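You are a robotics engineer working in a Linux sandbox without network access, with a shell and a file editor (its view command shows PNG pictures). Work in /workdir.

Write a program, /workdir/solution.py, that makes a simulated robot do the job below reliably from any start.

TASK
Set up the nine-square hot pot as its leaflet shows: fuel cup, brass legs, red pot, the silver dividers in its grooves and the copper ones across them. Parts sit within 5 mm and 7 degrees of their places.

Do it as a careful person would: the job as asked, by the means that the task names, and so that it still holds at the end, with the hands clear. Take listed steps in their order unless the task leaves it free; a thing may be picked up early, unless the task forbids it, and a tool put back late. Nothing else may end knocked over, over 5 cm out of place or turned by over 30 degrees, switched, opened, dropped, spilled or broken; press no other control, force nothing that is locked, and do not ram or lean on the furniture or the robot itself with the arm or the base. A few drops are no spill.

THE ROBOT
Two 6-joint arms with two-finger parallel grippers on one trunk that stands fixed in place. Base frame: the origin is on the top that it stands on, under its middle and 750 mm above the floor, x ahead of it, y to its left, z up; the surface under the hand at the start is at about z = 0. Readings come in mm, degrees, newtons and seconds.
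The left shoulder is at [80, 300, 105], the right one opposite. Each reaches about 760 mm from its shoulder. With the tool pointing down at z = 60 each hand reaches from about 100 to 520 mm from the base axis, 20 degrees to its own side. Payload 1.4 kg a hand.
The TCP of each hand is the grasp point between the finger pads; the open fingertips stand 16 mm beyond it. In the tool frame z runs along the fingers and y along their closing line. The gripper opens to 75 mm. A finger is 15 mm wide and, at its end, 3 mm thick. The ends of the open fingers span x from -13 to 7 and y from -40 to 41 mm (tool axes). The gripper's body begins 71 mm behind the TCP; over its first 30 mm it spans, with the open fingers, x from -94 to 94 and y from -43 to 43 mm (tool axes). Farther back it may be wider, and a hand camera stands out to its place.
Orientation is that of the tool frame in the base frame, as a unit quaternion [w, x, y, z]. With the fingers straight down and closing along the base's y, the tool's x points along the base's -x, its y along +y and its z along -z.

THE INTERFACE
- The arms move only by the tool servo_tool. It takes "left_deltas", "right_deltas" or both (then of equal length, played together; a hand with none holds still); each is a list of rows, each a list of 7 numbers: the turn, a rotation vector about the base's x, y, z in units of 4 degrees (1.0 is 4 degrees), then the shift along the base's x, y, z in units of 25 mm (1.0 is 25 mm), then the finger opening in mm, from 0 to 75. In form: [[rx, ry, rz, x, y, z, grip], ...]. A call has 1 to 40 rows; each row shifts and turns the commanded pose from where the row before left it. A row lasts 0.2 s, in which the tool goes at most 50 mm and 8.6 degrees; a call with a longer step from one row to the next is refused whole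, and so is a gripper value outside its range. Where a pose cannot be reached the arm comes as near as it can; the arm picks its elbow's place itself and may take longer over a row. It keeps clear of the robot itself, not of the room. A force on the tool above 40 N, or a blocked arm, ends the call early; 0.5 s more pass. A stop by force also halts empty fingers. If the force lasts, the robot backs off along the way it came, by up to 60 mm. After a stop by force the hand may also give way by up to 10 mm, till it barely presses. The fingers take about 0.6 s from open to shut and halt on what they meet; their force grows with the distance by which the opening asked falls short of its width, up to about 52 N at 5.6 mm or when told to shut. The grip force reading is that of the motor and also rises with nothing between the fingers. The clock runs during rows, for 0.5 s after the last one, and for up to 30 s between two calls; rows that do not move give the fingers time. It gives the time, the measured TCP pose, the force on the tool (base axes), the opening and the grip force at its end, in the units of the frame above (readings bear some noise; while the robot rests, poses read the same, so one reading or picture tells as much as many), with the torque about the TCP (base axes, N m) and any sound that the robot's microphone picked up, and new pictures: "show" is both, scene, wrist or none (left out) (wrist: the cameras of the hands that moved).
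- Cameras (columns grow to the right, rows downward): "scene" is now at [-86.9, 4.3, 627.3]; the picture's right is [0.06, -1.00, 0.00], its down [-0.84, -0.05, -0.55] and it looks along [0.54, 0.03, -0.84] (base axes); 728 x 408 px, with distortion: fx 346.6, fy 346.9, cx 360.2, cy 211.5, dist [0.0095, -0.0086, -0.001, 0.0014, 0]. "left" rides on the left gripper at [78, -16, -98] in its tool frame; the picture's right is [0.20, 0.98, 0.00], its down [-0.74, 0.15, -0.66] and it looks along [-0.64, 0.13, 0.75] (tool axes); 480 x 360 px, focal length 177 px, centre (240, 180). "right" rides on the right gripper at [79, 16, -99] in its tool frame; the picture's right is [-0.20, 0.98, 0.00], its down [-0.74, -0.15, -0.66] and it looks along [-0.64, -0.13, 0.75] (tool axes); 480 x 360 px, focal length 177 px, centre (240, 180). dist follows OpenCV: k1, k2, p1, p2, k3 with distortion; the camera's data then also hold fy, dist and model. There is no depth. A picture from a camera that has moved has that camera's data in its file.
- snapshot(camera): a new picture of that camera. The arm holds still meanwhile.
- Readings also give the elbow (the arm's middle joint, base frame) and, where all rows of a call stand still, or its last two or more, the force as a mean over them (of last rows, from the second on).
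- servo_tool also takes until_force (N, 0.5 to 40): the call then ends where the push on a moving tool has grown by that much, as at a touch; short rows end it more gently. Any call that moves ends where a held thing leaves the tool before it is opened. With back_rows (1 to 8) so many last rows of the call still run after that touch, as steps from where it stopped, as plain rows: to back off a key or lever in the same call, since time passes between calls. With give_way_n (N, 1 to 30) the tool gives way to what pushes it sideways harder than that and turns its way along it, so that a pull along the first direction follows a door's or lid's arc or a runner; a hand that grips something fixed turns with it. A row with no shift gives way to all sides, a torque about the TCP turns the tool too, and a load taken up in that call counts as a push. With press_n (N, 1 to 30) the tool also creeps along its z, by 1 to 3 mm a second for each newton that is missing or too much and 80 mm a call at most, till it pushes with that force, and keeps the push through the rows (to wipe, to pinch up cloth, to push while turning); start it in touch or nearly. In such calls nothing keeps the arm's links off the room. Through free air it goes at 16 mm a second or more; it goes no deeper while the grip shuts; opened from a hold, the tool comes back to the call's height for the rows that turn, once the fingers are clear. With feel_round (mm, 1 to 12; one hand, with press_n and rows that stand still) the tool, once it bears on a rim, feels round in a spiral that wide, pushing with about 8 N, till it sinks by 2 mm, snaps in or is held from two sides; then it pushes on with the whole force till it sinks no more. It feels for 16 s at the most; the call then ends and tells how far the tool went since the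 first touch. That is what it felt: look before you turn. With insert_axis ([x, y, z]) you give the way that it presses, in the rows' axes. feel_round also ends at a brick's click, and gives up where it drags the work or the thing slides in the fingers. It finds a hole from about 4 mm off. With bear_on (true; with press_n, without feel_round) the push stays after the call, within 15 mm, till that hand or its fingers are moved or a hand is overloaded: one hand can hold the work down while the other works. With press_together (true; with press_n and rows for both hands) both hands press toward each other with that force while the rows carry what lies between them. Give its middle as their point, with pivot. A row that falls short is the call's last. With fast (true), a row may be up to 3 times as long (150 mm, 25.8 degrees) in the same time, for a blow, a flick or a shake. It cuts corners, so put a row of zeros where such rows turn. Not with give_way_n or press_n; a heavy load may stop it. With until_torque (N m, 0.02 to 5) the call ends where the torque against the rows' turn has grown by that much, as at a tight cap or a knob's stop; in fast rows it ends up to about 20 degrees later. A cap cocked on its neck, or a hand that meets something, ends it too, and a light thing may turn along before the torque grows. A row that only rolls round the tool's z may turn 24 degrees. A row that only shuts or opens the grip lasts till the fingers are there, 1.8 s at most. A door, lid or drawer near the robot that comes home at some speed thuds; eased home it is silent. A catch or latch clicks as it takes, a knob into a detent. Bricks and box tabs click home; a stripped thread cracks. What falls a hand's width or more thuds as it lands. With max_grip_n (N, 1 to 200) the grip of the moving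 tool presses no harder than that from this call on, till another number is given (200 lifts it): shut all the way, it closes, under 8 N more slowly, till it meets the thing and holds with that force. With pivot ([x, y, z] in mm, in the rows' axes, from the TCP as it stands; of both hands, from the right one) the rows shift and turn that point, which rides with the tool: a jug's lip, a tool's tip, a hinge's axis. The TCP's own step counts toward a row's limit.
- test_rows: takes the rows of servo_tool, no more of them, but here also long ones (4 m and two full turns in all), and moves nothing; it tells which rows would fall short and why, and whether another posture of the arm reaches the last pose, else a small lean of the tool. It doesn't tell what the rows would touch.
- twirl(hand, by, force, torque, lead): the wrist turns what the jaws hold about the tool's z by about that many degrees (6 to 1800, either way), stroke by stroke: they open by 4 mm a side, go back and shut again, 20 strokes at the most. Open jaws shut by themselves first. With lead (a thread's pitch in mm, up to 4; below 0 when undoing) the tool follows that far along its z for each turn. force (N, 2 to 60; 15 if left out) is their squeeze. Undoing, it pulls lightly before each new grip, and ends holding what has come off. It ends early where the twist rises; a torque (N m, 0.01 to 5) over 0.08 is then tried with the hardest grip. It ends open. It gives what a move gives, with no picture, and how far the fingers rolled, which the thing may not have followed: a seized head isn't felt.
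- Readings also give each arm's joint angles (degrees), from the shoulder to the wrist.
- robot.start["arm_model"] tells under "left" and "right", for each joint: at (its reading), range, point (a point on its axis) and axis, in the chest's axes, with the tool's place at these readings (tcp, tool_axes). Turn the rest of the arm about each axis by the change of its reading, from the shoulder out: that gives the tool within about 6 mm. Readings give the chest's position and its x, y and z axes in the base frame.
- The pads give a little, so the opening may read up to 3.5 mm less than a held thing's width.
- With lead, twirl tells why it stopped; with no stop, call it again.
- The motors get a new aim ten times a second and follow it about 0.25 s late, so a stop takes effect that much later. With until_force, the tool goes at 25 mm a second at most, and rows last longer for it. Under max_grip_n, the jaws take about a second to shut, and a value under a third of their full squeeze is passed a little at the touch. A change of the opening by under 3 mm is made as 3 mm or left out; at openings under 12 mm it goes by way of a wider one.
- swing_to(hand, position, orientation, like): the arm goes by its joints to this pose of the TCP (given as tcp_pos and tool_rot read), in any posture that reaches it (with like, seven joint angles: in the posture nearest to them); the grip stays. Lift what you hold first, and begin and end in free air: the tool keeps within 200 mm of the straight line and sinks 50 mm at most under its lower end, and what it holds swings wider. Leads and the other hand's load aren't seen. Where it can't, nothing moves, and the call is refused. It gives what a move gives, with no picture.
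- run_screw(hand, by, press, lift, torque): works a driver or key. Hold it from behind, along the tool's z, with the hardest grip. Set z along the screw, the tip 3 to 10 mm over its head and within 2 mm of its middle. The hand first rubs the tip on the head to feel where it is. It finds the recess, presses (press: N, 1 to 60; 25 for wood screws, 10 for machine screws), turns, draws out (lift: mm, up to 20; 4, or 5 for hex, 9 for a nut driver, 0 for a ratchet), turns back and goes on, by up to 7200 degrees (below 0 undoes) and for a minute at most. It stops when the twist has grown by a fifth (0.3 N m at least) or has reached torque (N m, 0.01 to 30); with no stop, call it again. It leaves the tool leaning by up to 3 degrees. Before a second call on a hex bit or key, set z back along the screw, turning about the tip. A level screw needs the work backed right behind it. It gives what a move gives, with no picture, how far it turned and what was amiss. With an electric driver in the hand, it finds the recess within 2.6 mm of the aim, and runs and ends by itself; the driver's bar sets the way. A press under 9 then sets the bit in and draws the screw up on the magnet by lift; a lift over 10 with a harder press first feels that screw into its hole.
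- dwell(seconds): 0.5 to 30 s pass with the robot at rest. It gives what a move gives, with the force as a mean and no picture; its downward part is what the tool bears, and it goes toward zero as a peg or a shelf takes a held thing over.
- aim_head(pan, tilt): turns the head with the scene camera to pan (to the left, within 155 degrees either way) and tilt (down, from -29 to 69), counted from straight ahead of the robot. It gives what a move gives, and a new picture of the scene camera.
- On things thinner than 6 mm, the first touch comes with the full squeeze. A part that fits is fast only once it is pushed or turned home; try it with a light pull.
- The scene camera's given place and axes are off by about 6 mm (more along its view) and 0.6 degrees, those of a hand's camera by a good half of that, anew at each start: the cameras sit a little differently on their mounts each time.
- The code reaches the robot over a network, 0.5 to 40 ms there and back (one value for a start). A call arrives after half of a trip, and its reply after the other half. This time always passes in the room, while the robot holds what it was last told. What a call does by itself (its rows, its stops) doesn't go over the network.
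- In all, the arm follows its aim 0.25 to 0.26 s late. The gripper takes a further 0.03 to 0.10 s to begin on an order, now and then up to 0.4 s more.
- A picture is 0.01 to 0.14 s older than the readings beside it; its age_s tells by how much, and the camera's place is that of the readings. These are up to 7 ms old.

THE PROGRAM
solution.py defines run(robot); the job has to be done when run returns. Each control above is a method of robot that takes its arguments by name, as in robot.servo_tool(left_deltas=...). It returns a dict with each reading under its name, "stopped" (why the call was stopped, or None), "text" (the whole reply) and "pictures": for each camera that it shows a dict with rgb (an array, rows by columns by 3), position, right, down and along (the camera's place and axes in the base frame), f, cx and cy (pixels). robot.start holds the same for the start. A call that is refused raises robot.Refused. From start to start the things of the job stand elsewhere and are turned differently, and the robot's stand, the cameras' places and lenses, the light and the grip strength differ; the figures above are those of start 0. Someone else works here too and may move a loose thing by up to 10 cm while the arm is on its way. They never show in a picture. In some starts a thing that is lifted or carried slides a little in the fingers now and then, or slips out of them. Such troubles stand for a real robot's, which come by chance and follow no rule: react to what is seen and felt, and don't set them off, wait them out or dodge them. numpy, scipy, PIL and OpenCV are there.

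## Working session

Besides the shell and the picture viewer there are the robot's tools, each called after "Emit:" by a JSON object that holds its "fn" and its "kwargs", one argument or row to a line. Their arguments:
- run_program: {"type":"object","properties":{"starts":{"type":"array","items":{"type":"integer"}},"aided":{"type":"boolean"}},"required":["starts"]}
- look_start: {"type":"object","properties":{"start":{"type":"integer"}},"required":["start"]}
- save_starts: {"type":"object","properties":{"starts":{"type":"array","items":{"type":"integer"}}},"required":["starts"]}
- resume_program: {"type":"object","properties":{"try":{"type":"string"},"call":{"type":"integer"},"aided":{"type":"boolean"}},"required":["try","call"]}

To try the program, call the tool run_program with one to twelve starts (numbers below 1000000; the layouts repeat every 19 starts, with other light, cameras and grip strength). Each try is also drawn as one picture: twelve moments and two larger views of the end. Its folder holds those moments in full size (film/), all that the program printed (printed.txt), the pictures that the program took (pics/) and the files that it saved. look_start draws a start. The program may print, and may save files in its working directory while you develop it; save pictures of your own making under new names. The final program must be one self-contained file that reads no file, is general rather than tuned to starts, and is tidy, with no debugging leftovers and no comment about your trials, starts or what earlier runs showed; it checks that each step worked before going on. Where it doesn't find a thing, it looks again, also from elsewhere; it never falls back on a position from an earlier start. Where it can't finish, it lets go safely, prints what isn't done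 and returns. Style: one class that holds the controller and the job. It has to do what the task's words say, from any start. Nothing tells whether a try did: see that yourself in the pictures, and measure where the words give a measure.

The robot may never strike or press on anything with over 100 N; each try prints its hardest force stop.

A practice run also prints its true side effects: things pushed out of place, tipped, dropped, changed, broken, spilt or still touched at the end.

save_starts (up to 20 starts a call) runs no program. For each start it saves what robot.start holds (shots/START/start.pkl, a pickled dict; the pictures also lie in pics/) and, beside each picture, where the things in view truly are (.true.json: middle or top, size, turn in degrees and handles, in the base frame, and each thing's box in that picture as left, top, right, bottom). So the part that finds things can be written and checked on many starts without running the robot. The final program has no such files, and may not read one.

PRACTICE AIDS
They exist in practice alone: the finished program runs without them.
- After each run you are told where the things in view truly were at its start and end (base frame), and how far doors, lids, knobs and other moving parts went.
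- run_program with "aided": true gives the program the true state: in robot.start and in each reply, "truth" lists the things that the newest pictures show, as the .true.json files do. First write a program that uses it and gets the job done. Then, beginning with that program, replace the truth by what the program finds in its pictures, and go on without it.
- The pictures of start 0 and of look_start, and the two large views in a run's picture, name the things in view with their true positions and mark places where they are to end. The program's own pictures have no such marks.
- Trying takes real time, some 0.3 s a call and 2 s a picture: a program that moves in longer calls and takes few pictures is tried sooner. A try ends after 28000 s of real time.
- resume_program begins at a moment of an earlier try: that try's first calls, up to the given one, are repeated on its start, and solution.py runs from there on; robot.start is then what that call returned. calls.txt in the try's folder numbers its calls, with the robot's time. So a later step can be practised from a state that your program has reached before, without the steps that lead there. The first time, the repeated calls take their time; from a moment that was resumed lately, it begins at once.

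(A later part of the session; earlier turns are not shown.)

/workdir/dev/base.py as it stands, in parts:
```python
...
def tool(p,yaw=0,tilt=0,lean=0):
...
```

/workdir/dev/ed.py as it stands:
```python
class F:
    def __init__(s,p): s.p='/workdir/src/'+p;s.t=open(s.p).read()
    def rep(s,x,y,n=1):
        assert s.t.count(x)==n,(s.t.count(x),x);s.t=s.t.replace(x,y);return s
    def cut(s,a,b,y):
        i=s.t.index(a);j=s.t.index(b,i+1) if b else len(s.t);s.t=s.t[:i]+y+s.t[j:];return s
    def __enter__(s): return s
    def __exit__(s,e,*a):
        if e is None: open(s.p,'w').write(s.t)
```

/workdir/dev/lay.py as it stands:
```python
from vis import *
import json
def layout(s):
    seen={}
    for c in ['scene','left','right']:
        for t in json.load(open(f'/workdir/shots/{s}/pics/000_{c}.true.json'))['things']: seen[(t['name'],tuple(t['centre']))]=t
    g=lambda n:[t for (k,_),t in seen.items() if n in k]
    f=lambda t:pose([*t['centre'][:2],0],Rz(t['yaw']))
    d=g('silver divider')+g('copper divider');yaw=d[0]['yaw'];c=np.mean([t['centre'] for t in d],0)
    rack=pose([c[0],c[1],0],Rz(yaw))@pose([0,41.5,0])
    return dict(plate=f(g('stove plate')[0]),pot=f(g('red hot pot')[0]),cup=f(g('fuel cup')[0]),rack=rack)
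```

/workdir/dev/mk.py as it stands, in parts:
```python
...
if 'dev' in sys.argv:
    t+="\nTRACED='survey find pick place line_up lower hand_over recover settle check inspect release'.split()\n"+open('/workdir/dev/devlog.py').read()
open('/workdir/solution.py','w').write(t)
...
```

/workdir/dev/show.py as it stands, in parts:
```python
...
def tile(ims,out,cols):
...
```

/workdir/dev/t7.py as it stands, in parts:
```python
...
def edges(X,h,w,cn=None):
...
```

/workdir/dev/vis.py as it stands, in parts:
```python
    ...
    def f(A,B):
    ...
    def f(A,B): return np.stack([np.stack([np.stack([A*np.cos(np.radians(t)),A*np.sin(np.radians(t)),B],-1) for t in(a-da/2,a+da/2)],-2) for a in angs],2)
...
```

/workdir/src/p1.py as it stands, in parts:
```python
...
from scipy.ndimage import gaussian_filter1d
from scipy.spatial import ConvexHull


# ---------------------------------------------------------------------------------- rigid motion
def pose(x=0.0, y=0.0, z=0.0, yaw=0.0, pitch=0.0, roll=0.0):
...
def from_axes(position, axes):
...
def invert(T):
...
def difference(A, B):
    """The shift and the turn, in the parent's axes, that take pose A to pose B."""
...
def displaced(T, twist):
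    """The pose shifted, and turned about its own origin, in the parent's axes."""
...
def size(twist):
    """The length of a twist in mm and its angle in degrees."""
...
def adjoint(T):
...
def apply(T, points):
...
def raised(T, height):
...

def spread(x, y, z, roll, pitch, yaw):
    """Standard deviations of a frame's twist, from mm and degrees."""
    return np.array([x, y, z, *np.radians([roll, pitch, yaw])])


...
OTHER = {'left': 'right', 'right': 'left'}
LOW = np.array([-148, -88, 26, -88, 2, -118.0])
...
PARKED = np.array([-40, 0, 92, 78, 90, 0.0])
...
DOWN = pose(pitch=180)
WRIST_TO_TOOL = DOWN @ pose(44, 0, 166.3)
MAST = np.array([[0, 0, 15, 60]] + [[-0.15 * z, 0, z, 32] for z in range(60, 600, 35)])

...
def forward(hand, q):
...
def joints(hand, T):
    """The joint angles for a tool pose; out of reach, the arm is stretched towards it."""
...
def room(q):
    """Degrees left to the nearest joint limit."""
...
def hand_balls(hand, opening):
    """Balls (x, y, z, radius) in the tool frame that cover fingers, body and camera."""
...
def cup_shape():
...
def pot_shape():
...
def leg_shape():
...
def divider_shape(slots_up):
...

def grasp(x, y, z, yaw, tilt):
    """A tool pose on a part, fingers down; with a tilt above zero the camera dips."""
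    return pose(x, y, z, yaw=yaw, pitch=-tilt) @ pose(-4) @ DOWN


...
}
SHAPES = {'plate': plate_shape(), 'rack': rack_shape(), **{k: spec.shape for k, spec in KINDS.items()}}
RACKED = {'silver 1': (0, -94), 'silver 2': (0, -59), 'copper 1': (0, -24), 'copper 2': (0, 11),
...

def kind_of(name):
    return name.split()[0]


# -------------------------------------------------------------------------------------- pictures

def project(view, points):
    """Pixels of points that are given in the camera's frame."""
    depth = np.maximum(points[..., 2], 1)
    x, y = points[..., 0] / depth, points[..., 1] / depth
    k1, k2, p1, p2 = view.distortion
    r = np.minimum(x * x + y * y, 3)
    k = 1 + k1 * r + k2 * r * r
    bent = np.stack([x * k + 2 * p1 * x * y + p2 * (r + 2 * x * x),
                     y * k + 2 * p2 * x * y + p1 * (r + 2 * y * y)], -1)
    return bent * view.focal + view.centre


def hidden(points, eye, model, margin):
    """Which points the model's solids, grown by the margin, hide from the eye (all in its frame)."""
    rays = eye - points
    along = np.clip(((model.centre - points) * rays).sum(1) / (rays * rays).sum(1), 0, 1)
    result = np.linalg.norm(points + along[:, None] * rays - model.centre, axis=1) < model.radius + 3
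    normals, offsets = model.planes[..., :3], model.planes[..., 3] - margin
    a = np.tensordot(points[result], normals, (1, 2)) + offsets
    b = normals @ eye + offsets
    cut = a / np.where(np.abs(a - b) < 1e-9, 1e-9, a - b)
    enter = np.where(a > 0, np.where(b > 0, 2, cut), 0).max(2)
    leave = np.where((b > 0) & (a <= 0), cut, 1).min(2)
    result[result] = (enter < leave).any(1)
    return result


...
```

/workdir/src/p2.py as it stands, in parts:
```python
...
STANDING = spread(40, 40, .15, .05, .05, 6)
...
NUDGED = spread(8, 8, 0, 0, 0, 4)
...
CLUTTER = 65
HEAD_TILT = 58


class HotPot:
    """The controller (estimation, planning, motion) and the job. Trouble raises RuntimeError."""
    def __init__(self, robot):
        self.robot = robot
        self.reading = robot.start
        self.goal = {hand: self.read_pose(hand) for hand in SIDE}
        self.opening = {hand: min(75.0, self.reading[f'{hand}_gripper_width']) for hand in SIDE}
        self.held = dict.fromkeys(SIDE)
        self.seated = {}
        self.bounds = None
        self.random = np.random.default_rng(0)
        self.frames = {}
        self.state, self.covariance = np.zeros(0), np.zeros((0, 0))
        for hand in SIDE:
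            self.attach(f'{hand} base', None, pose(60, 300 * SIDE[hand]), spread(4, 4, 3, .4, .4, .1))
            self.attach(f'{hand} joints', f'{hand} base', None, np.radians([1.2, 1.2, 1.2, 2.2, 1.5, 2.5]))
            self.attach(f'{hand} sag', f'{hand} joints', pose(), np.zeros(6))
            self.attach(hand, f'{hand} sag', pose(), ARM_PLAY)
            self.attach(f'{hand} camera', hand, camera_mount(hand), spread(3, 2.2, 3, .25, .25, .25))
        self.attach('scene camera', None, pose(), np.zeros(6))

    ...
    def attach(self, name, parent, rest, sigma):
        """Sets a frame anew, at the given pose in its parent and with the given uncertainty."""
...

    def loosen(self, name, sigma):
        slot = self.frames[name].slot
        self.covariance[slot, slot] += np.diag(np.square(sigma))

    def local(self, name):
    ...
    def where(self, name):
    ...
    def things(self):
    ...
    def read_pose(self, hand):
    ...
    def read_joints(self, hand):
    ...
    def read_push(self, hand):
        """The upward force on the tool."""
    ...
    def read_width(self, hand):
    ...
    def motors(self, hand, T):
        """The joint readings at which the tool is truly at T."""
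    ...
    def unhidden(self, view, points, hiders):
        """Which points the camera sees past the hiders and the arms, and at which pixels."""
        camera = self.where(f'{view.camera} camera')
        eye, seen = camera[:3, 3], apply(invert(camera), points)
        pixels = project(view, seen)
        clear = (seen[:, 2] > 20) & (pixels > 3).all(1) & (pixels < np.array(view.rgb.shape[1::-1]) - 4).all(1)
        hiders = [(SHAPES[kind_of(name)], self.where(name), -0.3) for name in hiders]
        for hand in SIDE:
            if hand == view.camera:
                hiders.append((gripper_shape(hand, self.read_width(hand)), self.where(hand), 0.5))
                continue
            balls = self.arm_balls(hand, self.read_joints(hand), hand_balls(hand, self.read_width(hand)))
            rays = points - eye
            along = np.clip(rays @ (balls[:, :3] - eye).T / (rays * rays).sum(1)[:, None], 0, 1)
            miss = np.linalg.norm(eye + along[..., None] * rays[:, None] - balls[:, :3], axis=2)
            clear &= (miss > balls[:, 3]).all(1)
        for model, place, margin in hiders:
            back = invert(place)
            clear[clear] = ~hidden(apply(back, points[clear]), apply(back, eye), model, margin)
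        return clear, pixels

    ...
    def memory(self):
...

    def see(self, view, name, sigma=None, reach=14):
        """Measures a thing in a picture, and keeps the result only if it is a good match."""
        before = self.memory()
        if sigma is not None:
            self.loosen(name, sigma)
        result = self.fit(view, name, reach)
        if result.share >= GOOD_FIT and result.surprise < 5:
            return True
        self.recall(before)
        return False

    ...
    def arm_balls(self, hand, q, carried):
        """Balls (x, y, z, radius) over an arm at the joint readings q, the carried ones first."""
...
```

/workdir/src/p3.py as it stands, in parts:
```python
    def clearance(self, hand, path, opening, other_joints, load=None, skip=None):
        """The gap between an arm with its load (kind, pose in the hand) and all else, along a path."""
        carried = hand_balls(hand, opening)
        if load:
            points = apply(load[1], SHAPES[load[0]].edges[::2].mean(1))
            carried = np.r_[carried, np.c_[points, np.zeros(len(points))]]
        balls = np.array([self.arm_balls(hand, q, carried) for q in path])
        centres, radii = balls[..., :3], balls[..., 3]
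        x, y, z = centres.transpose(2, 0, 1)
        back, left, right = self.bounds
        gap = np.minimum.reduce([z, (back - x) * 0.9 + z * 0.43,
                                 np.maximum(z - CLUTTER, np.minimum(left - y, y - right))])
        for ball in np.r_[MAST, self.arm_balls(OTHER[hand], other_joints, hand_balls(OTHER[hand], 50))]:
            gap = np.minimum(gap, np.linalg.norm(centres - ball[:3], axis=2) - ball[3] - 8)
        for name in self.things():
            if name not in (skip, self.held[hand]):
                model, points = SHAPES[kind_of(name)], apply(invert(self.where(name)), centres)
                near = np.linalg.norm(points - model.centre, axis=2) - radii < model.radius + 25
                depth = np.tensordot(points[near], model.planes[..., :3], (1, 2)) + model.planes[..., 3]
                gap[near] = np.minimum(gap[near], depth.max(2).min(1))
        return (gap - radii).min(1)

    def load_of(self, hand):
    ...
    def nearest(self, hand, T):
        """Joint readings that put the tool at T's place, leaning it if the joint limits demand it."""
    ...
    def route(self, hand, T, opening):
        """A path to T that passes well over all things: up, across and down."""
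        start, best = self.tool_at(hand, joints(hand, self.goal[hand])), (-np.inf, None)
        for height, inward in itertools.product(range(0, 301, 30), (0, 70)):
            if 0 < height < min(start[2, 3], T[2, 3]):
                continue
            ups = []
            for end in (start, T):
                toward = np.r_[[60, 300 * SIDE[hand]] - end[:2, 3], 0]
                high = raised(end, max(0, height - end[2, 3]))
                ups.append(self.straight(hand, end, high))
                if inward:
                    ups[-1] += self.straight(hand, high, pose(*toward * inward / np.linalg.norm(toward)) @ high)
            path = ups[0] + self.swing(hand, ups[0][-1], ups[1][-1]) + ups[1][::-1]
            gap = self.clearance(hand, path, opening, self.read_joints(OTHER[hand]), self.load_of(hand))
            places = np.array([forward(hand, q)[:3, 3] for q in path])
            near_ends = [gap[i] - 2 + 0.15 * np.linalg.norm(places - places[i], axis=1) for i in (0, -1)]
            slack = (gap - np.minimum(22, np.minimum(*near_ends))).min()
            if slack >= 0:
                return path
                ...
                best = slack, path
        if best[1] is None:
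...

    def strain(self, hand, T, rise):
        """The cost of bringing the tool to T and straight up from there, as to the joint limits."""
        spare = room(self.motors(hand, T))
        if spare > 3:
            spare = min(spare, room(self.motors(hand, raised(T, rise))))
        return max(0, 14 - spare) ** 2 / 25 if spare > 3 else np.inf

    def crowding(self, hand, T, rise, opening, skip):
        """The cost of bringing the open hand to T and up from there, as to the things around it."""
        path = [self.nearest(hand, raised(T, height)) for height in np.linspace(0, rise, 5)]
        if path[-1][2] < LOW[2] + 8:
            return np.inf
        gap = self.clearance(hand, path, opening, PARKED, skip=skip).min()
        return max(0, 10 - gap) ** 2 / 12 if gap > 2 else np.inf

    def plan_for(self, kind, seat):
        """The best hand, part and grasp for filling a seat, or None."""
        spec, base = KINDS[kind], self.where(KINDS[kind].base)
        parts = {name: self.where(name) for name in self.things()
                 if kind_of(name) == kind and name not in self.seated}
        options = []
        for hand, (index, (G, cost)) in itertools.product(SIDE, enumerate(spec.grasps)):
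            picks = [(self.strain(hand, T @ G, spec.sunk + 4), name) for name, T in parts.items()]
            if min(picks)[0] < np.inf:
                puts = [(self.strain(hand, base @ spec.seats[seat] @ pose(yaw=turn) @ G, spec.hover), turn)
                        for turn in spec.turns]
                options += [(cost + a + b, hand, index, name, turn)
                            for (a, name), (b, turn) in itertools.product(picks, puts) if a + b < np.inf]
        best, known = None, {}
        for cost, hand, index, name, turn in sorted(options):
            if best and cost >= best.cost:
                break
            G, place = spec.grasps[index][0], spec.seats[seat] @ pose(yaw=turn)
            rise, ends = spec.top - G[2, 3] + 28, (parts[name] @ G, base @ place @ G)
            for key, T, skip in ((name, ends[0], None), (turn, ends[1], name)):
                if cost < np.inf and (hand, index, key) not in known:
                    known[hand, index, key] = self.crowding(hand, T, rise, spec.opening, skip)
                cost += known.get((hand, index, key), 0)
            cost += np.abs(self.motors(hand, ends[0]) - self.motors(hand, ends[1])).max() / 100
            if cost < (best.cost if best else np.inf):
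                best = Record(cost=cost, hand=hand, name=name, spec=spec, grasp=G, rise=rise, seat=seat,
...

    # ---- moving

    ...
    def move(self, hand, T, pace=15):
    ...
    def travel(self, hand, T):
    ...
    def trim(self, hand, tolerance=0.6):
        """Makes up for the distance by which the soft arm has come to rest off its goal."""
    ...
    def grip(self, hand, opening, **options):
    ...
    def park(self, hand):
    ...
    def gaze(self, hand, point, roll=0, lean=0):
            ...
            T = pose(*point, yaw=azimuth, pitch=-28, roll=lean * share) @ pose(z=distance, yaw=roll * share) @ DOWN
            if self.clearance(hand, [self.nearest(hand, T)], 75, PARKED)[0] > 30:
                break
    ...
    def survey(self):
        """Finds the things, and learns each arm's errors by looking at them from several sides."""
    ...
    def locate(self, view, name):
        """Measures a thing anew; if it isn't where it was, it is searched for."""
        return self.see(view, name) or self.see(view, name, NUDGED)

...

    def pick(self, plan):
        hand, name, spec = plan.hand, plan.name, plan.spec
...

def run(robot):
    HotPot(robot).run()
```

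```bash
cd /workdir; mkdir -p bak; cp -r src bak/src_v1; cat > /tmp/e.py <<'EOF'
import sys;sys.path.insert(0,'/workdir/dev')
from ed import F
with F('p1.py') as f:
    f.rep('''def spread(x''','''def backed(T, distance):
    """A tool's pose, drawn back along its fingers."""
    return T @ pose(z=-distance)


def spread(x''')
    f.cut('def grasp(x, y, z, yaw, tilt):','SHAPES = ','''def from_above(x, y, z, yaw, tilt):
    """A tool pose on a part, fingers down; with a tilt above zero the camera dips."""
    return pose(x, y, z, yaw=yaw, pitch=-tilt) @ pose(-4) @ DOWN


def grasp(T, width, opening, slide, cost=0.0, tilt=None, press=0):
    """A way to hold a part: the tool's pose on it, and how the part may slide (in tool axes).

    Only a grasp with a tilt can seat the part. With press, the fingers go on to what it lies on.
    """
    return Record(pose=T, width=width, opening=opening, slide=spread(*slide), cost=cost, press=press,
                  seating=np.inf if tilt is None else ((tilt - 18) / 12) ** 2)


def face_grasps(thickness, opening, seating, others):
    """Grasps on the faces of a flat part, at spots (x, z, cost) that can seat it and at others."""
    def at(x, z, cost, yaw, tilt, seats):
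        return grasp(from_above(x, 0, z, yaw, tilt), thickness, opening, (3, .15, 3, .3, 3, .3), cost,
                     tilt if seats else None)

    return ([at(*spot, yaw, tilt, True) for spot in seating for yaw in (0, 180) for tilt in range(-15, 61, 5)]
            + [at(*spot, yaw, tilt, False) for spot in others for yaw in (0, 180) for tilt in range(0, 360, 15)])


def edge_grasps(thickness, width, yaw, spots):
    """Grasps across the width of a flat part that lies on its side."""
    depths = [(20 - thickness / 2, 5, 4), (12 - thickness / 2, 0, 3)]
    return [grasp(pose(x, 0, z, roll=side) @ from_above(0, 0, height, yaw + flip, tilt), width, width + 18,
                  (3, .6, 2, 2, 4, 1.5), cost + extra + (tilt / 15) ** 2, press=press)
            for x, z, cost in spots for side in (90, -90) for flip in (0, 180)
            for height, press, extra in depths for tilt in (-25, -12, 0, 12, 25)]


def part(model, grasps, **facts):
    """A kind of part, with those of the grasps in which it stays clear of the gripper's body."""
    body = hand_balls('left', 0)[FINGER_BALLS:]
    points = model.edges[:, 0]
    return Record(shape=model, **facts, grasps=[
        g for g in grasps if (cdist(points, apply(g.pose, body[:, :3])) - body[:, 3]).min() > 4])


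GRID = 32.9
DIVIDER_GRASPS = (
    face_grasps(3, 20, [(x, z, abs(x) / 25 + (36 - z) / 10)
                        for x, z in ((0, 36), (0, 32), (12, 36), (-12, 36), (56, 36), (-56, 36))],
                [(x, z, 3) for x, z in ((74, 36), (-74, 36), (74, 16), (-74, 16), (0, 16))])
    + edge_grasps(3, 52, 0, [(0, 26, 0), (56, 26, 2), (-56, 26, 2)]))
DIVIDER = dict(base='pot', squeeze=200, sunk=14, hover=65, turns=(0, 180), play=spread(1, .4, .3, .7, .3, .3))
KINDS = {
    'cup': part(
        cup_shape(),
        [grasp(from_above(0, 0, z, yaw, tilt), 56, 75, (2, .5, 3, 1, 3, .5), cost, tilt if z == 30 else None)
         for z, cost, tilts in ((30, 0, range(5, 60, 10)), (19, 2, range(60, 331, 30)), (10, 2, (150, 180, 210)))
         for yaw in range(0, 360, 20) for tilt in tilts],
        base='plate', seats=[pose(z=12)], turns=range(0, 360, 20), squeeze=25, sunk=0, hover=18, entry=9,
        play=spread(.6, .6, .2, .2, .2, .1)),
    'leg': part(
        leg_shape(),
        face_grasps(7, 26, [(0, 58, 0), (0, 46, 1)], [(x, z, 2) for x, z in ((0, 12), (26, 64), (-16, 64))])
        + edge_grasps(7, 34, 90, [(0, 9, 0)]),
        base='plate', seats=[pose(yaw=yaw) @ pose(73.5, 0, 12) for yaw in (45, 135, 225, 315)], turns=(0,),
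        squeeze=200, sunk=14, hover=24, entry=15, play=spread(.4, .3, .2, 1.2, .7, .5)),
    'pot': part(
        pot_shape(),
        [grasp(pose(yaw=around) @ from_above(0, 98.5, 45, yaw, tilt), 4.2, 28, (4, .7, 3, 1.5, 3, 3), 0, tilt)
         for around in range(0, 360, 10) if abs((around + 90) % 180 - 90) <= 50
         for yaw in (0, 180) for tilt in range(0, 41, 10)],
        base='plate', seats=[pose(z=88)], turns=(0, 90, 180, 270), squeeze=200, sunk=0, hover=26, entry=16,
        play=spread(.7, .7, .3, .2, .2, 1)),
    'silver': part(divider_shape(True), DIVIDER_GRASPS, seats=[pose(0, y, 6) for y in (GRID, -GRID)],
                   entry=42, **DIVIDER),
    'copper': part(divider_shape(False), DIVIDER_GRASPS, seats=[pose(x, 0, 6, yaw=90) for x in (GRID, -GRID)],
                   entry=58, **DIVIDER),
}
''')
    f.rep("from scipy.spatial import ConvexHull\n","from scipy.spatial import ConvexHull\nfrom scipy.spatial.distance import cdist\n")
    f.rep("MAST = np","FINGER_BALLS = 28\nMAST = np")
    f.rep('''def kind_of(name):
    return name.split()[0]
''','''def kind_of(name):
    return name.split()[0]


def gaps_between(hand, grasps, others):
    """The gaps between a hand in each of some grasps and the other hand in each of some others."""
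    def balls(side, g):
        local = hand_balls(side, g.opening)
        return np.c_[apply(g.pose, local[:, :3]), local[:, 3]]

    theirs = np.concatenate([balls(OTHER[hand], g) for g in others])
    gaps = [(cdist(own[:, :3], theirs[:, :3]) - own[:, 3:]).min(0) - theirs[:, 3]
            for own in (balls(hand, g) for g in grasps)]
    return np.reshape(gaps, (len(grasps), len(others), -1)).min(2)


def tightness(gap, least, ample):
    """The cost of having less than ample room."""
    return np.where(gap > least, 5 * np.square(np.maximum(ample - gap, 0) / (ample - least)), np.inf)


def cheapest(options, extra):
    """The option with the least cost, once its extra cost is added; None if all are endless."""
    best = None
    for option in sorted(options, key=lambda option: option.cost):
        if option.cost >= (best.cost if best else np.inf):
            break
        option.cost += extra(option)
        if option.cost < (best.cost if best else np.inf):
            best = option
    return best
''')
with F('p2.py') as f:
    f.rep('''    def loosen(self, name, sigma):
        slot = self.frames[name].slot
        self.covariance[slot, slot] += np.diag(np.square(sigma))
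''','''    def loosen(self, name, sigma, axes=np.eye(4)):
        """Adds to a frame's uncertainty, given in the axes of a pose in that frame."""
        slot, root = self.frames[name].slot, adjoint(axes) * sigma
        self.covariance[slot, slot] += root @ root.T
''')
    f.rep("        self.held = dict.fromkeys(SIDE)\n","        self.held = dict.fromkeys(SIDE)\n        self.grasp = dict.fromkeys(SIDE)\n")
    f.rep("            balls = self.arm_balls(hand, self.read_joints(hand), hand_balls(hand, self.read_width(hand)))\n","            balls = self.balls_now(hand)\n")
    f.rep("HEAD_TILT = 58\n","HEAD_TILT = 58\nSTAND_OFF = 55\nHAND_OVER_COST = 7\n")
    f.rep('''    def see(self, view, name, sigma=None, reach=14):
        """Measures a thing in a picture, and keeps the result only if it is a good match."""
        before = self.memory()
        if sigma is not None:
            self.loosen(name, sigma)
''','''    def see(self, view, name, *doubt, reach=14):
        """Measures a thing in a picture, and keeps the result only if it is a good match."""
        before = self.memory()
        if doubt:
            self.loosen(*doubt)
''')
    f.t=f.t.rstrip('\n')+'''

    def balls_now(self, hand):
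        return self.arm_balls(hand, self.read_joints(hand), hand_balls(hand, self.read_width(hand)))

'''
with F('p3.py') as f:
    f.cut("    def clearance(","        carried = hand",'''    def clearance(self, hand, path, opening, other_arm=(), load=None, skip=None):
        """The gap between an arm with its load (kind, pose in the hand) and all else, along a path."""
''')
    f.cut("        for ball in np.r_[MAST","        for name in self.things():",'''        others = np.array([*MAST, *other_arm])
        apart = cdist(centres.reshape(-1, 3), others[:, :3]) - others[:, 3] - 6
        gap = np.minimum(gap, apart.min(1).reshape(gap.shape))
''')
    f.rep("self.read_joints(OTHER[hand]), self.load_of(hand))","self.balls_now(OTHER[hand]), self.load_of(hand))")
    f.cut("    def strain(","    # ---- moving",'''    def strain(self, hand, T, rise):
        """The cost, as to the joint limits, of bringing the tool to T and straight up from there."""
        spare = room(self.motors(hand, T))
        if spare > 3:
            spare = min(spare, room(self.motors(hand, raised(T, rise))))
        return tightness(spare, 3, 14)

    def crowding(self, hand, T, opening, other_arm=(), skip=None):
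        """The cost, as to the things around, of bringing the open hand to T along its fingers."""
        path = [self.nearest(hand, backed(T, distance)) for distance in (0, 15, STAND_OFF)]
        if path[-1][2] < LOW[2] + 8:
            return np.inf
        return tightness(self.clearance(hand, path, opening, other_arm, skip=skip).min(), 2, 10)

    def open_seats(self, kind):
        taken = [seat for name, seat in self.seated.items() if kind_of(name) == kind]
        return [seat for seat in range(len(KINDS[kind].seats)) if seat not in taken]

    def plan_seating(self, hand, kind, seat, grasp):
        """The best way for a hand to fill a seat with a part in that grasp, or None."""
        if grasp.seating == np.inf:
            return None
        spec, options = KINDS[kind], []
        for turn in spec.turns:
            place = spec.seats[seat] @ pose(yaw=turn)
            T = self.where(spec.base) @ place @ grasp.pose
            options.append(Record(hand=hand, name=self.held[hand], spec=spec, seat=seat, place=place, tool=T,
                                  cost=grasp.seating + self.strain(hand, T, spec.hover)))
        return cheapest(options, lambda plan: self.crowding(hand, plan.tool, grasp.opening,
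                                                            skip=self.held[OTHER[hand]]))

    def seating_costs(self, kind, seat):
        """For each hand, what it costs to fill a seat from each grasp."""
        return {hand: np.array([plan.cost if plan else np.inf for plan in (
            self.plan_seating(hand, kind, seat, grasp) for grasp in KINDS[kind].grasps)]) for hand in SIDE}

    def with_hand_over(self, kind, costs):
        """The same costs, if the part may change hands once more on its way."""
        grasps, result = KINDS[kind].grasps, dict(costs)
        for hand in SIDE:
            onward = costs[OTHER[hand]] + [grasp.cost for grasp in grasps]
            useful = np.flatnonzero(onward < np.inf)
            useful = useful[::len(useful) // 120 + 1]
            if len(useful):
                gaps = gaps_between(hand, grasps, [grasps[i] for i in useful])
                passed = HAND_OVER_COST + (tightness(gaps, 11, 24) + onward[useful]).min(1)
                result[hand] = np.minimum(costs[hand], passed)
        return result

    def present_grasp(self, hand):
        return Record(**{**vars(self.grasp[hand]), 'pose': invert(self.local(self.held[hand]))})

    def plan_pick(self, kind, costs):
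        """The best hand, part and grasp for picking up a part of that kind, or None."""
        spec = KINDS[kind]
        options = [Record(hand=hand, name=name, grasp=grasp, tool=self.where(name) @ grasp.pose,
                          cost=grasp.cost + cost)
                   for name in self.things() if kind_of(name) == kind and name not in self.seated
                   for hand in SIDE for grasp, cost in zip(spec.grasps, costs[hand]) if cost < np.inf]

        def effort(plan):
            cost = self.strain(plan.hand, plan.tool, spec.sunk + 25) if plan.tool[2, 2] < -0.2 else np.inf
            return cost if cost == np.inf else cost + self.crowding(plan.hand, plan.tool, plan.grasp.opening)

        return cheapest(options, effort)

    def plan_hand_over(self, giver, costs):
        """The best grasp and meeting place for the other hand to take the held part, or None."""
        taker, name = OTHER[giver], self.held[giver]
        grasps = KINDS[kind_of(name)].grasps
        gaps = gaps_between(giver, [self.present_grasp(giver)], grasps)[0]
        options = [Record(hand=taker, name=name, grasp=grasp, cost=grasp.cost + cost)
                   for grasp, cost in zip(grasps, costs[taker] + tightness(gaps, 8, 24))]

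        def effort(plan):
            plan.meeting = self.plan_meeting(name, {giver: self.present_grasp(giver), taker: plan.grasp})
            return plan.meeting.cost if plan.meeting else np.inf

        return cheapest(sorted(options, key=lambda plan: plan.cost)[:12], effort)

    def plan_meeting(self, name, grasps):
        """A pose for a part at which both hands reach it in their grasps, or None."""
        left, right = grasps['left'].pose, grasps['right'].pose
        across = backed(left, 100)[:3, 3] - backed(right, 100)[:3, 3]
        ahead = np.cross(across, -left[:3, 2] - right[:3, 2]) + 1e-6
        axes = [axis / np.linalg.norm(axis) for axis in (ahead, across, np.cross(ahead, across))]
        back = invert(from_axes((left + right)[:3, 3] / 2, axes))
        options = []
        for values in self.random.uniform((180, -170, 110, -35, -100, -30), (420, 170, 300, 35, 40, 30), (500, 6)):
            place = pose(*values) @ back
            if kind_of(name) == 'pot':
                place = pose(*place[:3, 3], yaw=math.degrees(math.atan2(place[1, 0], place[0, 0])))
            spare = min(room(joints(hand, backed(place @ grasps[hand].pose, distance)))
                        for hand in SIDE for distance in (0, STAND_OFF))
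            options.append(Record(place=place, cost=tightness(spare, 7, 22) + (1 - place[2, 2]) / 2))

        def effort(meeting):
            q = {hand: self.motors(hand, meeting.place @ grasps[hand].pose) for hand in SIDE}
            arms = [self.arm_balls(hand, q[hand], hand_balls(hand, grasps[hand].opening)) for hand in SIDE]
            around = min(self.clearance(hand, [q[hand]], 50, load=(kind_of(name), invert(grasps[hand].pose)),
                                        skip=name)[0] for hand in SIDE)
            upper, whole = [arm[FINGER_BALLS + 12:] for arm in arms], arms[::-1]
            apart = min((cdist(a[:, :3], b[:, :3]) - a[:, 3:] - b[:, 3]).min() for a, b in zip(upper, whole))
            return tightness(around, 15, 35) + tightness(apart, 8, 25)

        return cheapest(options, effort)

    def plan_taking(self, kind, seat):
        """The next grasp on the way to filling a seat: a pick, or a hand-over if a part is held."""
        costs, giver = self.seating_costs(kind, seat), self.holder()
        enough = min(map(np.min, costs.values())) + HAND_OVER_COST + 2
        for _ in range(3):
            plan = self.plan_hand_over(giver, costs) if giver else self.plan_pick(kind, costs)
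            if plan and (giver or plan.cost < enough):
                return plan
            costs, enough = self.with_hand_over(kind, costs), np.inf
        raise RuntimeError(f'no hand can bring the {kind} to its place')

    def holder(self):
        return next((hand for hand in SIDE if self.held[hand]), None)

    def hardest_seat(self, kind):
        """The open seat to fill first, since the other parts would only make it harder."""
        seats = self.open_seats(kind)
        if len(seats) == 1:
            return seats[0]
        return max(seats, key=lambda seat: min(map(np.min, self.seating_costs(kind, seat).values())))

''')
    f.rep("75, PARKED)[0] > 30","75)[0] > 30")
    f.rep("self.see(view, name, NUDGED)","self.see(view, name, name, NUDGED)")
    f.cut("    def pick(self","def run(robot)",'''    def see_held(self, view, hand):
        """Measures how the part lies in the hand, where it may have slid."""
        name, grasp = self.held[hand], self.present_grasp(hand)
        if not any(self.see(view, name, name, grasp.slide * np.tile([scale, 0, scale], 2)[[0, 1, 2, 1, 0, 1]],
                            grasp.pose, reach=reach) for scale, reach in ((1, 14), (3, 30))):
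            raise RuntimeError(f'the {name} is not seen in the hand')

    def take(self, plan):
        """Takes a part, from where it stands or lies or from the other hand."""
        hand, name, grasp, spec = plan.hand, plan.name, plan.grasp, KINDS[kind_of(plan.name)]
        giver, stand = self.holder(), 'rack' if self.frames[name].parent == 'rack' else name
        self.park(hand if giver else OTHER[hand])
        if giver:
            self.travel(giver, plan.meeting.place @ invert(self.local(name)))
            self.see_held(self.snapshot(giver), giver)
        self.opening[hand] = grasp.opening
        self.travel(hand, backed(self.where(name) @ grasp.pose, STAND_OFF + 15))
        for distance in (STAND_OFF - 15, -grasp.press):
            view = self.snapshot(hand)
            if not self.locate(view, stand) or (stand != name and not self.see(view, name)):
                raise RuntimeError(f'the {name} is not where it was')
            self.move(hand, backed(self.where(name) @ grasp.pose, max(distance, 0)))
            self.trim(hand, 0.8)
        if grasp.press:
            self.move(hand, backed(self.where(name) @ grasp.pose, -grasp.press), 3)
        self.grip(hand, 0, max_grip_n=spec.squeeze)
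        if abs(self.read_width(hand) - grasp.width) > 2 + grasp.width / 20:
            raise RuntimeError(f'the {name} is not between the fingers')
        self.held[hand], self.grasp[hand] = name, grasp
        G = backed(grasp.pose, 1 - grasp.press if grasp.press else 0)
        self.attach(name, hand, invert(G), np.zeros(6))
        self.loosen(name, grasp.slide, G)
        if giver:
            self.release(giver)
            self.park(giver)
        else:
            self.move(hand, raised(self.where(hand), spec.sunk + 20), 8)
        if stand != name:
            self.loosen(stand, spread(1, 1, 0, 0, 0, 0.4))
        self.see_held(self.snapshot(hand), hand)

    def release(self, hand):
        self.grip(hand, self.grasp[hand].opening)
        self.held[hand] = None
        self.move(hand, backed(self.where(hand), STAND_OFF))

    def tool_for(self, plan, height):
        """The tool's pose at which the held part stands at a height over its seat."""
        return raised(self.where(plan.spec.base) @ plan.place, height) @ invert(self.local(plan.name))

    def line_up(self, plan):
        hand, spec = plan.hand, plan.spec
        for count in range(4):
            view = self.snapshot(hand)
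            self.see_held(view, hand)
            if not self.locate(view, spec.base):
                raise RuntimeError(f'the {spec.base} is not where it was')
            off, askew = size(difference(self.where(hand), self.tool_for(plan, spec.hover)) * [1, 1, .3, 1, 1, 1])
            if count and off < 1.2 and askew < 0.8:
                return
            self.move(hand, self.tool_for(plan, spec.hover))
            self.trim(hand)

    def lower(self, plan):
        """Lowers the held part into its seat, a little at a time; tells if it got all the way."""
        hand, spec = plan.hand, plan.spec
        self.move(hand, self.tool_for(plan, spec.entry + 4), 6)
        self.trim(hand)
        free = self.read_push(hand)
        for height in np.linspace(spec.entry - 4, -4, math.ceil(spec.entry / 8) + 1):
            self.move(hand, self.tool_for(plan, height), 3)
            left = self.where(hand)[2, 3] - self.tool_for(plan, 0)[2, 3]
            if left - height > 2.5 and self.read_push(hand) - free > 6:
                return left < 3
        return True

    def place(self, plan):
        hand, name, spec = plan.hand, plan.name, plan.spec
        self.travel(hand, self.tool_for(plan, spec.hover + 12))
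        for _ in range(4):
            self.line_up(plan)
            if self.lower(plan):
                break
            self.move(hand, self.tool_for(plan, spec.hover), 8)
        else:
            raise RuntimeError(f'the {name} does not go in')
        self.move(hand, self.tool_for(plan, 0), 3)
        self.seated[name] = plan.seat
        self.attach(name, spec.base, plan.place, spec.play)
        self.release(hand)
        view = self.snapshot(hand)
        self.locate(view, spec.base)
        self.see(view, name)

    def run(self):
        self.survey()
        for kind in KINDS:
            while self.open_seats(kind):
                seat = self.hardest_seat(kind)
                while seat in self.open_seats(kind):
                    hand = self.holder()
                    plan = hand and self.plan_seating(hand, kind, seat, self.present_grasp(hand))
                    if plan:
                        self.place(plan)
                    else:
                        self.take(self.plan_taking(kind, seat))
        for hand in SIDE:
            self.park(hand)


''')
EOF
python /tmp/e.py
cat > dev/sim.py <<'EOF'
# kinematic dry run of the planner with perfect vision
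import sys,pickle,time,os
os.environ['OMP_NUM_THREADS']='1';os.environ['OPENBLAS_NUM_THREADS']='1'
exec(compile(''.join(open(f'/workdir/src/p{i}.py').read() for i in (1,2,3)),'sol','exec'))
sys.path.insert(0,'/workdir/dev')
import lay
from scipy.spatial.transform import Rotation as Rot
np.set_printoptions(precision=1,suppress=True,linewidth=170)
class Fake:
    Refused=KeyError
    def __init__(s,n):
        s.start=pickle.load(open(f'/workdir/shots/{n}/start.pkl','rb'));s.calls=0;s.rows=0;s.J=None;s.w={h:75 for h in SIDE};s.minroom=99;s.width={}
    def servo_tool(s,left_deltas=None,right_deltas=None,**k):
        d=dict(s.start);s.calls+=1
        for h,rows in(('left',left_deltas),('right',right_deltas)):
            for r in rows or []:
                assert np.linalg.norm(r[:3])*4<8.6 and np.linalg.norm(r[3:6])<2,r
                s.T[h]=displaced(s.T[h],np.r_[25*np.array(r[3:6]),np.radians(4*np.array(r[:3]))]);s.rows+=1;s.w[h]=r[6];s.minroom=min(s.minroom,room(joints(h,s.T[h])))
            d[h+'_tcp_pos']=s.T[h][:3,3];q=Rot.from_matrix(s.T[h][:3,:3]).as_quat();d[h+'_tool_rot']=q[[3,0,1,2]];d[h+'_gripper_width']=s.w[h] or s.width[h]
        return d
    def dwell(s,**k): return s.servo_tool()
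def desc(G):
    p=G@pose(-4);return f'({p[0,3]:.0f},{p[2,3]:.0f},t{-np.degrees(np.arctan2(G[2,0],-G[2,2])):.0f})'
class Dry(HotPot):
    def snapshot(s,c): s.pics+=1
    def aim_head(s,*a): pass
    def see(s,*a,**k): return True
    def locate(s,*a,**k): return True
    def review(s,*a,**k):
        for h in SIDE: s.park(h)
    def check_mount(s,h): pass
    def search(s,v,name): s.attach(name,None,s.Y[name],STANDING);return True
    def route(s,h,T,o):
        try: p=super().route(h,T,o)
        except RuntimeError:
            print(' [NOWAY',h,s.held,s.where(h)[:3,3],s.read_joints(h),T[:3,3],s.motors(h,T),']',end='');s.fail=(h,T,o);raise
        B=s.balls_now(OTHER[h]);g=s.clearance(h,p,o,B,s.load_of(h));s.gaps.append(g.min())
        if g.min()<4:
            i=g.argmin();why=[n for n in s.things() if s.clearance(h,p[i:i+1],o,B,s.load_of(h),skip=n)[0]>g[i]+.01]
            print(f' [gap {g.min():.0f} at {i}/{len(g)} {h} {s.held[h]} {why} {forward(h,p[i])[:3,3]} {p[i]}]',end='')
        return p
    def take(s,p):
        s.robot.width[p.hand]=p.grasp.width
        print(f' {">" if s.holder() else p.name[:3]+":"}{p.hand[0]}{p.cost:.0f}{desc(p.grasp.pose) if VERB or p.name[:3] in ("sil","cop") else ""}',end='',flush=True);super().take(p)
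VERB=0
def go(n,Y=None):
    R=Fake(n);J=Dry(R);R.T={h:J.read_pose(h) for h in SIDE};J.Y=Y or lay.layout(n);J.pics=0;J.gaps=[];t=time.time();print(n,end='')
    try: J.run()
    except RuntimeError as e: print(' FAIL',e,end='')
    print(f' | calls {R.calls} rows {R.rows} pics {J.pics} gap {min(J.gaps):.1f} room {R.minroom:.1f} {time.time()-t:.0f}s');return J
if __name__=='__main__':
    for n in map(int,sys.argv[1:]): go(n)
EOF
cd dev; python -c "
import time;t=time.time()
from sim import *
print(time.time()-t,{k:len(v.grasps) for k,v in KINDS.items()});go(0)"
```

```text
1.6203038692474365 {'cup': 342, 'leg': 221, 'pot': 220, 'silver': 446, 'copper': 446}
0 cup:l4 leg:r1 leg:r2 leg:r4 leg:r1 pot:l0 sil:r26(56,36,t25) >l14(-12,36,t50) FAIL no hand can bring the silver to its place | calls 128 rows 1290 pics 55 gap 9.5 room 2.5 17s
```

```bash
cd /workdir/dev; cat > d1.py <<'EOF'
from sim import *
J=go(int(sys.argv[1]));print(J.seated,J.held,J.where('pot'))
kind=sys.argv[2]
for seat in J.open_seats(kind):
    C=J.seating_costs(kind,seat)
    for h in SIDE:
        i=np.argsort(C[h])[:8];print(seat,h,(C[h]<np.inf).sum(),[(desc(KINDS[kind].grasps[k].pose),round(C[h][k],1)) for k in i if C[h][k]<np.inf])
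    C1=J.with_hand_over(kind,C)
    for h in SIDE:
        i=np.argsort(C1[h])[:8];print('  1',h,(C1[h]<np.inf).sum(),[(desc(KINDS[kind].grasps[k].pose),round(C1[h][k],1)) for k in i if C1[h][k]<np.inf])
    for h in SIDE:
      for name in J.things():
        if kind_of(name)==kind and name not in J.seated:
            r=[(desc(g.pose),float(J.strain(h,J.where(name)@g.pose,39)),J.crowding(h,J.where(name)@g.pose,g.opening)) for g in KINDS[kind].grasps if (J.where(name)@g.pose)[2,2]<-.2]
            print(h,name,[(a,round(b+c,1)) for a,b,c in r if b+c<np.inf and abs(int(a[1:].split(',')[0]))>50])
EOF
python d1.py 0 silver 2>&1 | sed 's/np.float64//g' | cut -c1-1200
```

```text
0 cup:l4 leg:r1 leg:r2 leg:r4 leg:r1 pot:l0 sil:r26(56,36,t25) >l14(-12,36,t50) FAIL no hand can bring the silver to its place | calls 128 rows 1290 pics 55 gap 9.5 room 2.5 16s
{'cup': 0, 'leg 1': 0, 'leg 2': 1, 'leg 4': 2, 'leg 3': 3, 'pot': 0, 'silver 2': 1} {'left': None, 'right': None} [[  0.9   0.4   0.  300. ]
 [ -0.4   0.9   0.   35. ]
 [  0.    0.    1.   88. ]
 [  0.    0.    0.    1. ]]
0 left 36 [('(0,32,t20)', (0.0)), ('(0,32,t20)', (0.0)), ('(-12,36,t20)', (0.0)), ('(-12,36,t20)', (0.0)), ('(12,36,t20)', (0.0)), ('(0,36,t20)', (0.0)), ('(12,36,t20)', (0.0)), ('(0,36,t20)', (0.0))]
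0 right 0 []
  1 left 36 [('(0,32,t20)', (0.0)), ('(0,32,t20)', (0.0)), ('(-12,36,t20)', (0.0)), ('(-12,36,t20)', (0.0)), ('(12,36,t20)', (0.0)), ('(0,36,t20)', (0.0)), ('(12,36,t20)', (0.0)), ('(0,36,t20)', (0.0))]
  1 right 242 [('(-74,16,t135)', (7.0)), ('(-74,16,t150)', (7.0)), ('(-74,16,t165)', (7.0)), ('(-74,16,t-180)', (7.0)), ('(-74,16,t-165)', (7.0)), ('(-74,16,t-150)', (7.0)), ('(-74,16,t165)', (7.0)), ('(-74,16,t-180)', (7.0))]
left silver 1 []
right silver 1 [('(56,36,t-15)', (0.5)), ('(56,36,t-10)', (0.6)), ('(56,36,t-5)', (0.7)), ('(56,36,t0)', (0.7)), ('(56,36,t5)', (1.0)), ('(56,36,t10)', (1.4)), ('(56,36,t15)', (1.7)), ('(56,36,t20)', (2.0)), ('(56,36,t25)', (2.2)), ('(56,36,t30)', (2.3)), ('(56,36,t-15)', (0.5)), ('(56,36,t-10)', (0.6)), ('(56,36,t-5)', (0.7)), ('(56,36,t0)', (0.7)), ('(56,36,t5)', (1.0)), ('(56,36,t10)', (1.4)), ('(56,36,t15)', (1.7)), ('(56,36,t20)', (2.0)), ('(56,36,t25)', (2.2)), ('(-56,36,t-15)', (0.5)), ('(-56,36,t-10)', (0.6)), ('(-56,36,t0)', (0.7)), ('(-56,36,t5)', (1.0)), ('(-56,36,t10)', (1.4)), ('(-56,36,t15)', (1.7)), ('(-56,36,t20)', (2.0)), ('(-56,36,t25)', (2.2)), ('(-56,36,t30)', (2.3)), ('(74,36,t0)', (0.7)), ('(74,36,t15)', (1.7)), ('(74,36,t30)', (2.3)), ('(74,36,t-15)', (2.1)), ('(74,36,t0)', (0.7)), ('(74,36,t15)', (1.7)), ('(74,36,t-15)', (0.5)), ('(-74,36,t-15)', (4.2)), ('(-74,36,t15)', (1.7)), ('(-74,36,t30)', (2.3))]
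```

```bash
cd /workdir/dev; cat > d2.py <<'EOF'
from sim import *
J=go(int(sys.argv[1]))
kind=sys.argv[2];spec=KINDS[kind]
seat=J.open_seats(kind)[0]
for h in SIDE:
  for x in (0,-25,-56,-66,56):
    row=[]
    for tilt in range(-15,61,5):
        G=from_above(x,0,36,0,tilt);best=None
        for turn in (0,180):
            T=J.where('pot')@spec.seats[seat]@pose(yaw=turn)@G
            sp=min(room(J.motors(h,T)),room(J.motors(h,raised(T,65))))
            gap=J.clearance(h,[J.nearest(h,backed(T,d)) for d in (0,15,55)],20).min()
            if best is None or sp>best[0]: best=sp,gap
        row.append('%3.0f/%-3.0f'%best)
    print(h[0],x,*row)
mk=lambda x,yaw,t,z=36:grasp(from_above(x,0,z,yaw,t),3,20,(0,)*6)
print('giver x=+74: camera outward tilts 0..60, then inward -15..-45')
for x in (0,-25,-56,-66):
  for t in (10,20,30,40):
    for yaw in (0,):
      print(x,t,gaps_between('left',[mk(x,yaw,t)],[mk(74,180,u) for u in (0,15,30,45,60)]+[mk(74,0,u) for u in (-15,-30,-45)])[0])
EOF
python d2.py 0 silver 2>&1 | sed 's/np.float64//g' | cut -c1-1200
```

```text
0 cup:l4 leg:r1 leg:r2 leg:r4 leg:r1 pot:l0 sil:r26(56,36,t25) >l14(-12,36,t50) FAIL no hand can bring the silver to its place | calls 128 rows 1290 pics 55 gap 9.5 room 2.5 17s
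l 0 -39/18  -34/17  -21/17  -12/18   -5/20    2/20    8/19   15/19   21/10   28/3    34/-7   41/-19  47/-17  46/-17  41/-16  35/-19
l -25 -30/20  -22/21  -15/21   -9/21   -2/20    4/19   10/18   15/16   21/15   27/5    33/3    39/6    45/4    42/-2   37/-2   32/-6 
l -56 -22/10  -16/10  -11/10   -6/7    -0/5     5/4    10/3    15/2    20/1    26/-1   31/-2   36/-5   42/-7   39/-9   34/-9   29/-7 
l -66 -20/4   -15/4   -10/4    -5/3    -0/1     5/-0   10/-2   15/-3   20/-5   25/-6   30/-7   35/-8   41/-10  38/-10  33/-12  29/-11
l 56 -36/-5  -33/-5  -30/-1  -26/-4  -23/-5   -7/-2    3/-0   11/1    19/3    27/-1   34/-13  42/-16  49/-26  55/-27  50/-27  44/-27
r 0 -25/5   -26/11  -26/16  -26/19  -25/18  -25/18  -25/18  -24/18  -25/11  -25/5   -25/-3  -26/-2  -27/-1  -29/0   -30/2   -33/-5 
r -25 -25/11  -25/18  -26/20  -26/19  -26/19  -25/18  -25/18  -26/18  -26/17  -27/6   -27/3   -28/6   -30/7   -32/4   -34/2   -37/-1 
r -56 -24/10  -24/10  -25/11  -26/12  -26/7   -26/7   -27/6   -27/5   -28/4   -29/3   -30/1   -31/-1  -33/-4  -35/-9  -38/-12 -42/-15
r -66 -23/3   -24/3   -25/2   -26/2   -26/2   -27/1   -27/0   -27/-1  -28/-3  -29/-4  -31/-4  -32/-5  -34/-7  -37/-8  -40/-10 -43/-11
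r 56 -27/-6  -27/-8  -26/-5  -25/-4  -24/-2  -23/2   -22/2   -21/3   -21/4   -21/-1  -20/-13 -20/-25 -20/-28 -14/-28 -11/-28 -10/-26
giver x=+74: camera outward tilts 0..60, then inward -15..-45
0 10 [-62.4 -44.2 -37.1 -19.    4.2 -51.8 -31.5  -1.7]
0 20 [-47.9 -41.3 -28.1   0.6  24.2 -41.6 -18.9   7.2]
0 30 [-43.5 -35.6  -8.7  17.1  41.8 -34.7 -10.   23. ]
0 40 [-25.4 -16.5   8.8  33.   50.  -27.7   6.9  41.9]
-25 10 [-43.4 -45.3 -19.6   3.9  28.6 -40.5  -9.5  16.6]
-25 20 [-36.6 -32.6  -3.3  23.9  48.4 -31.2  -3.3  29.4]
-25 30 [-27.7 -12.2  16.3  42.   66.8 -23.6  11.5  46.7]
-25 40 [-21.    6.2  33.6  58.   75.   -6.   30.2  66.1]
-56 10 [-38.5 -20.3  10.   34.4  59.3 -20.6  10.9  43.6]
-56 20 [-21.   -1.8  27.6  54.   78.8 -12.3  23.4  58.6]
-56 30 [-7.2 18.4 47.3 72.9 97.5  4.4 40.6 76.7]
-56 40 [  8.8  36.1  64.6  89.  105.9  23.8  60.1  96.4]
-66 10 [-32.8 -10.4  19.9  44.3  69.2 -14.7  19.2  52.8]
-66 20 [-12.9   8.2  37.6  63.9  88.7  -3.5  32.7  68.2]
-66 30 [  2.7  28.3  57.3  82.9 107.4  14.   50.3  86.5]
-66 40 [ 18.7  45.9  74.6  99.  115.9  33.6  69.8 106.3]
```

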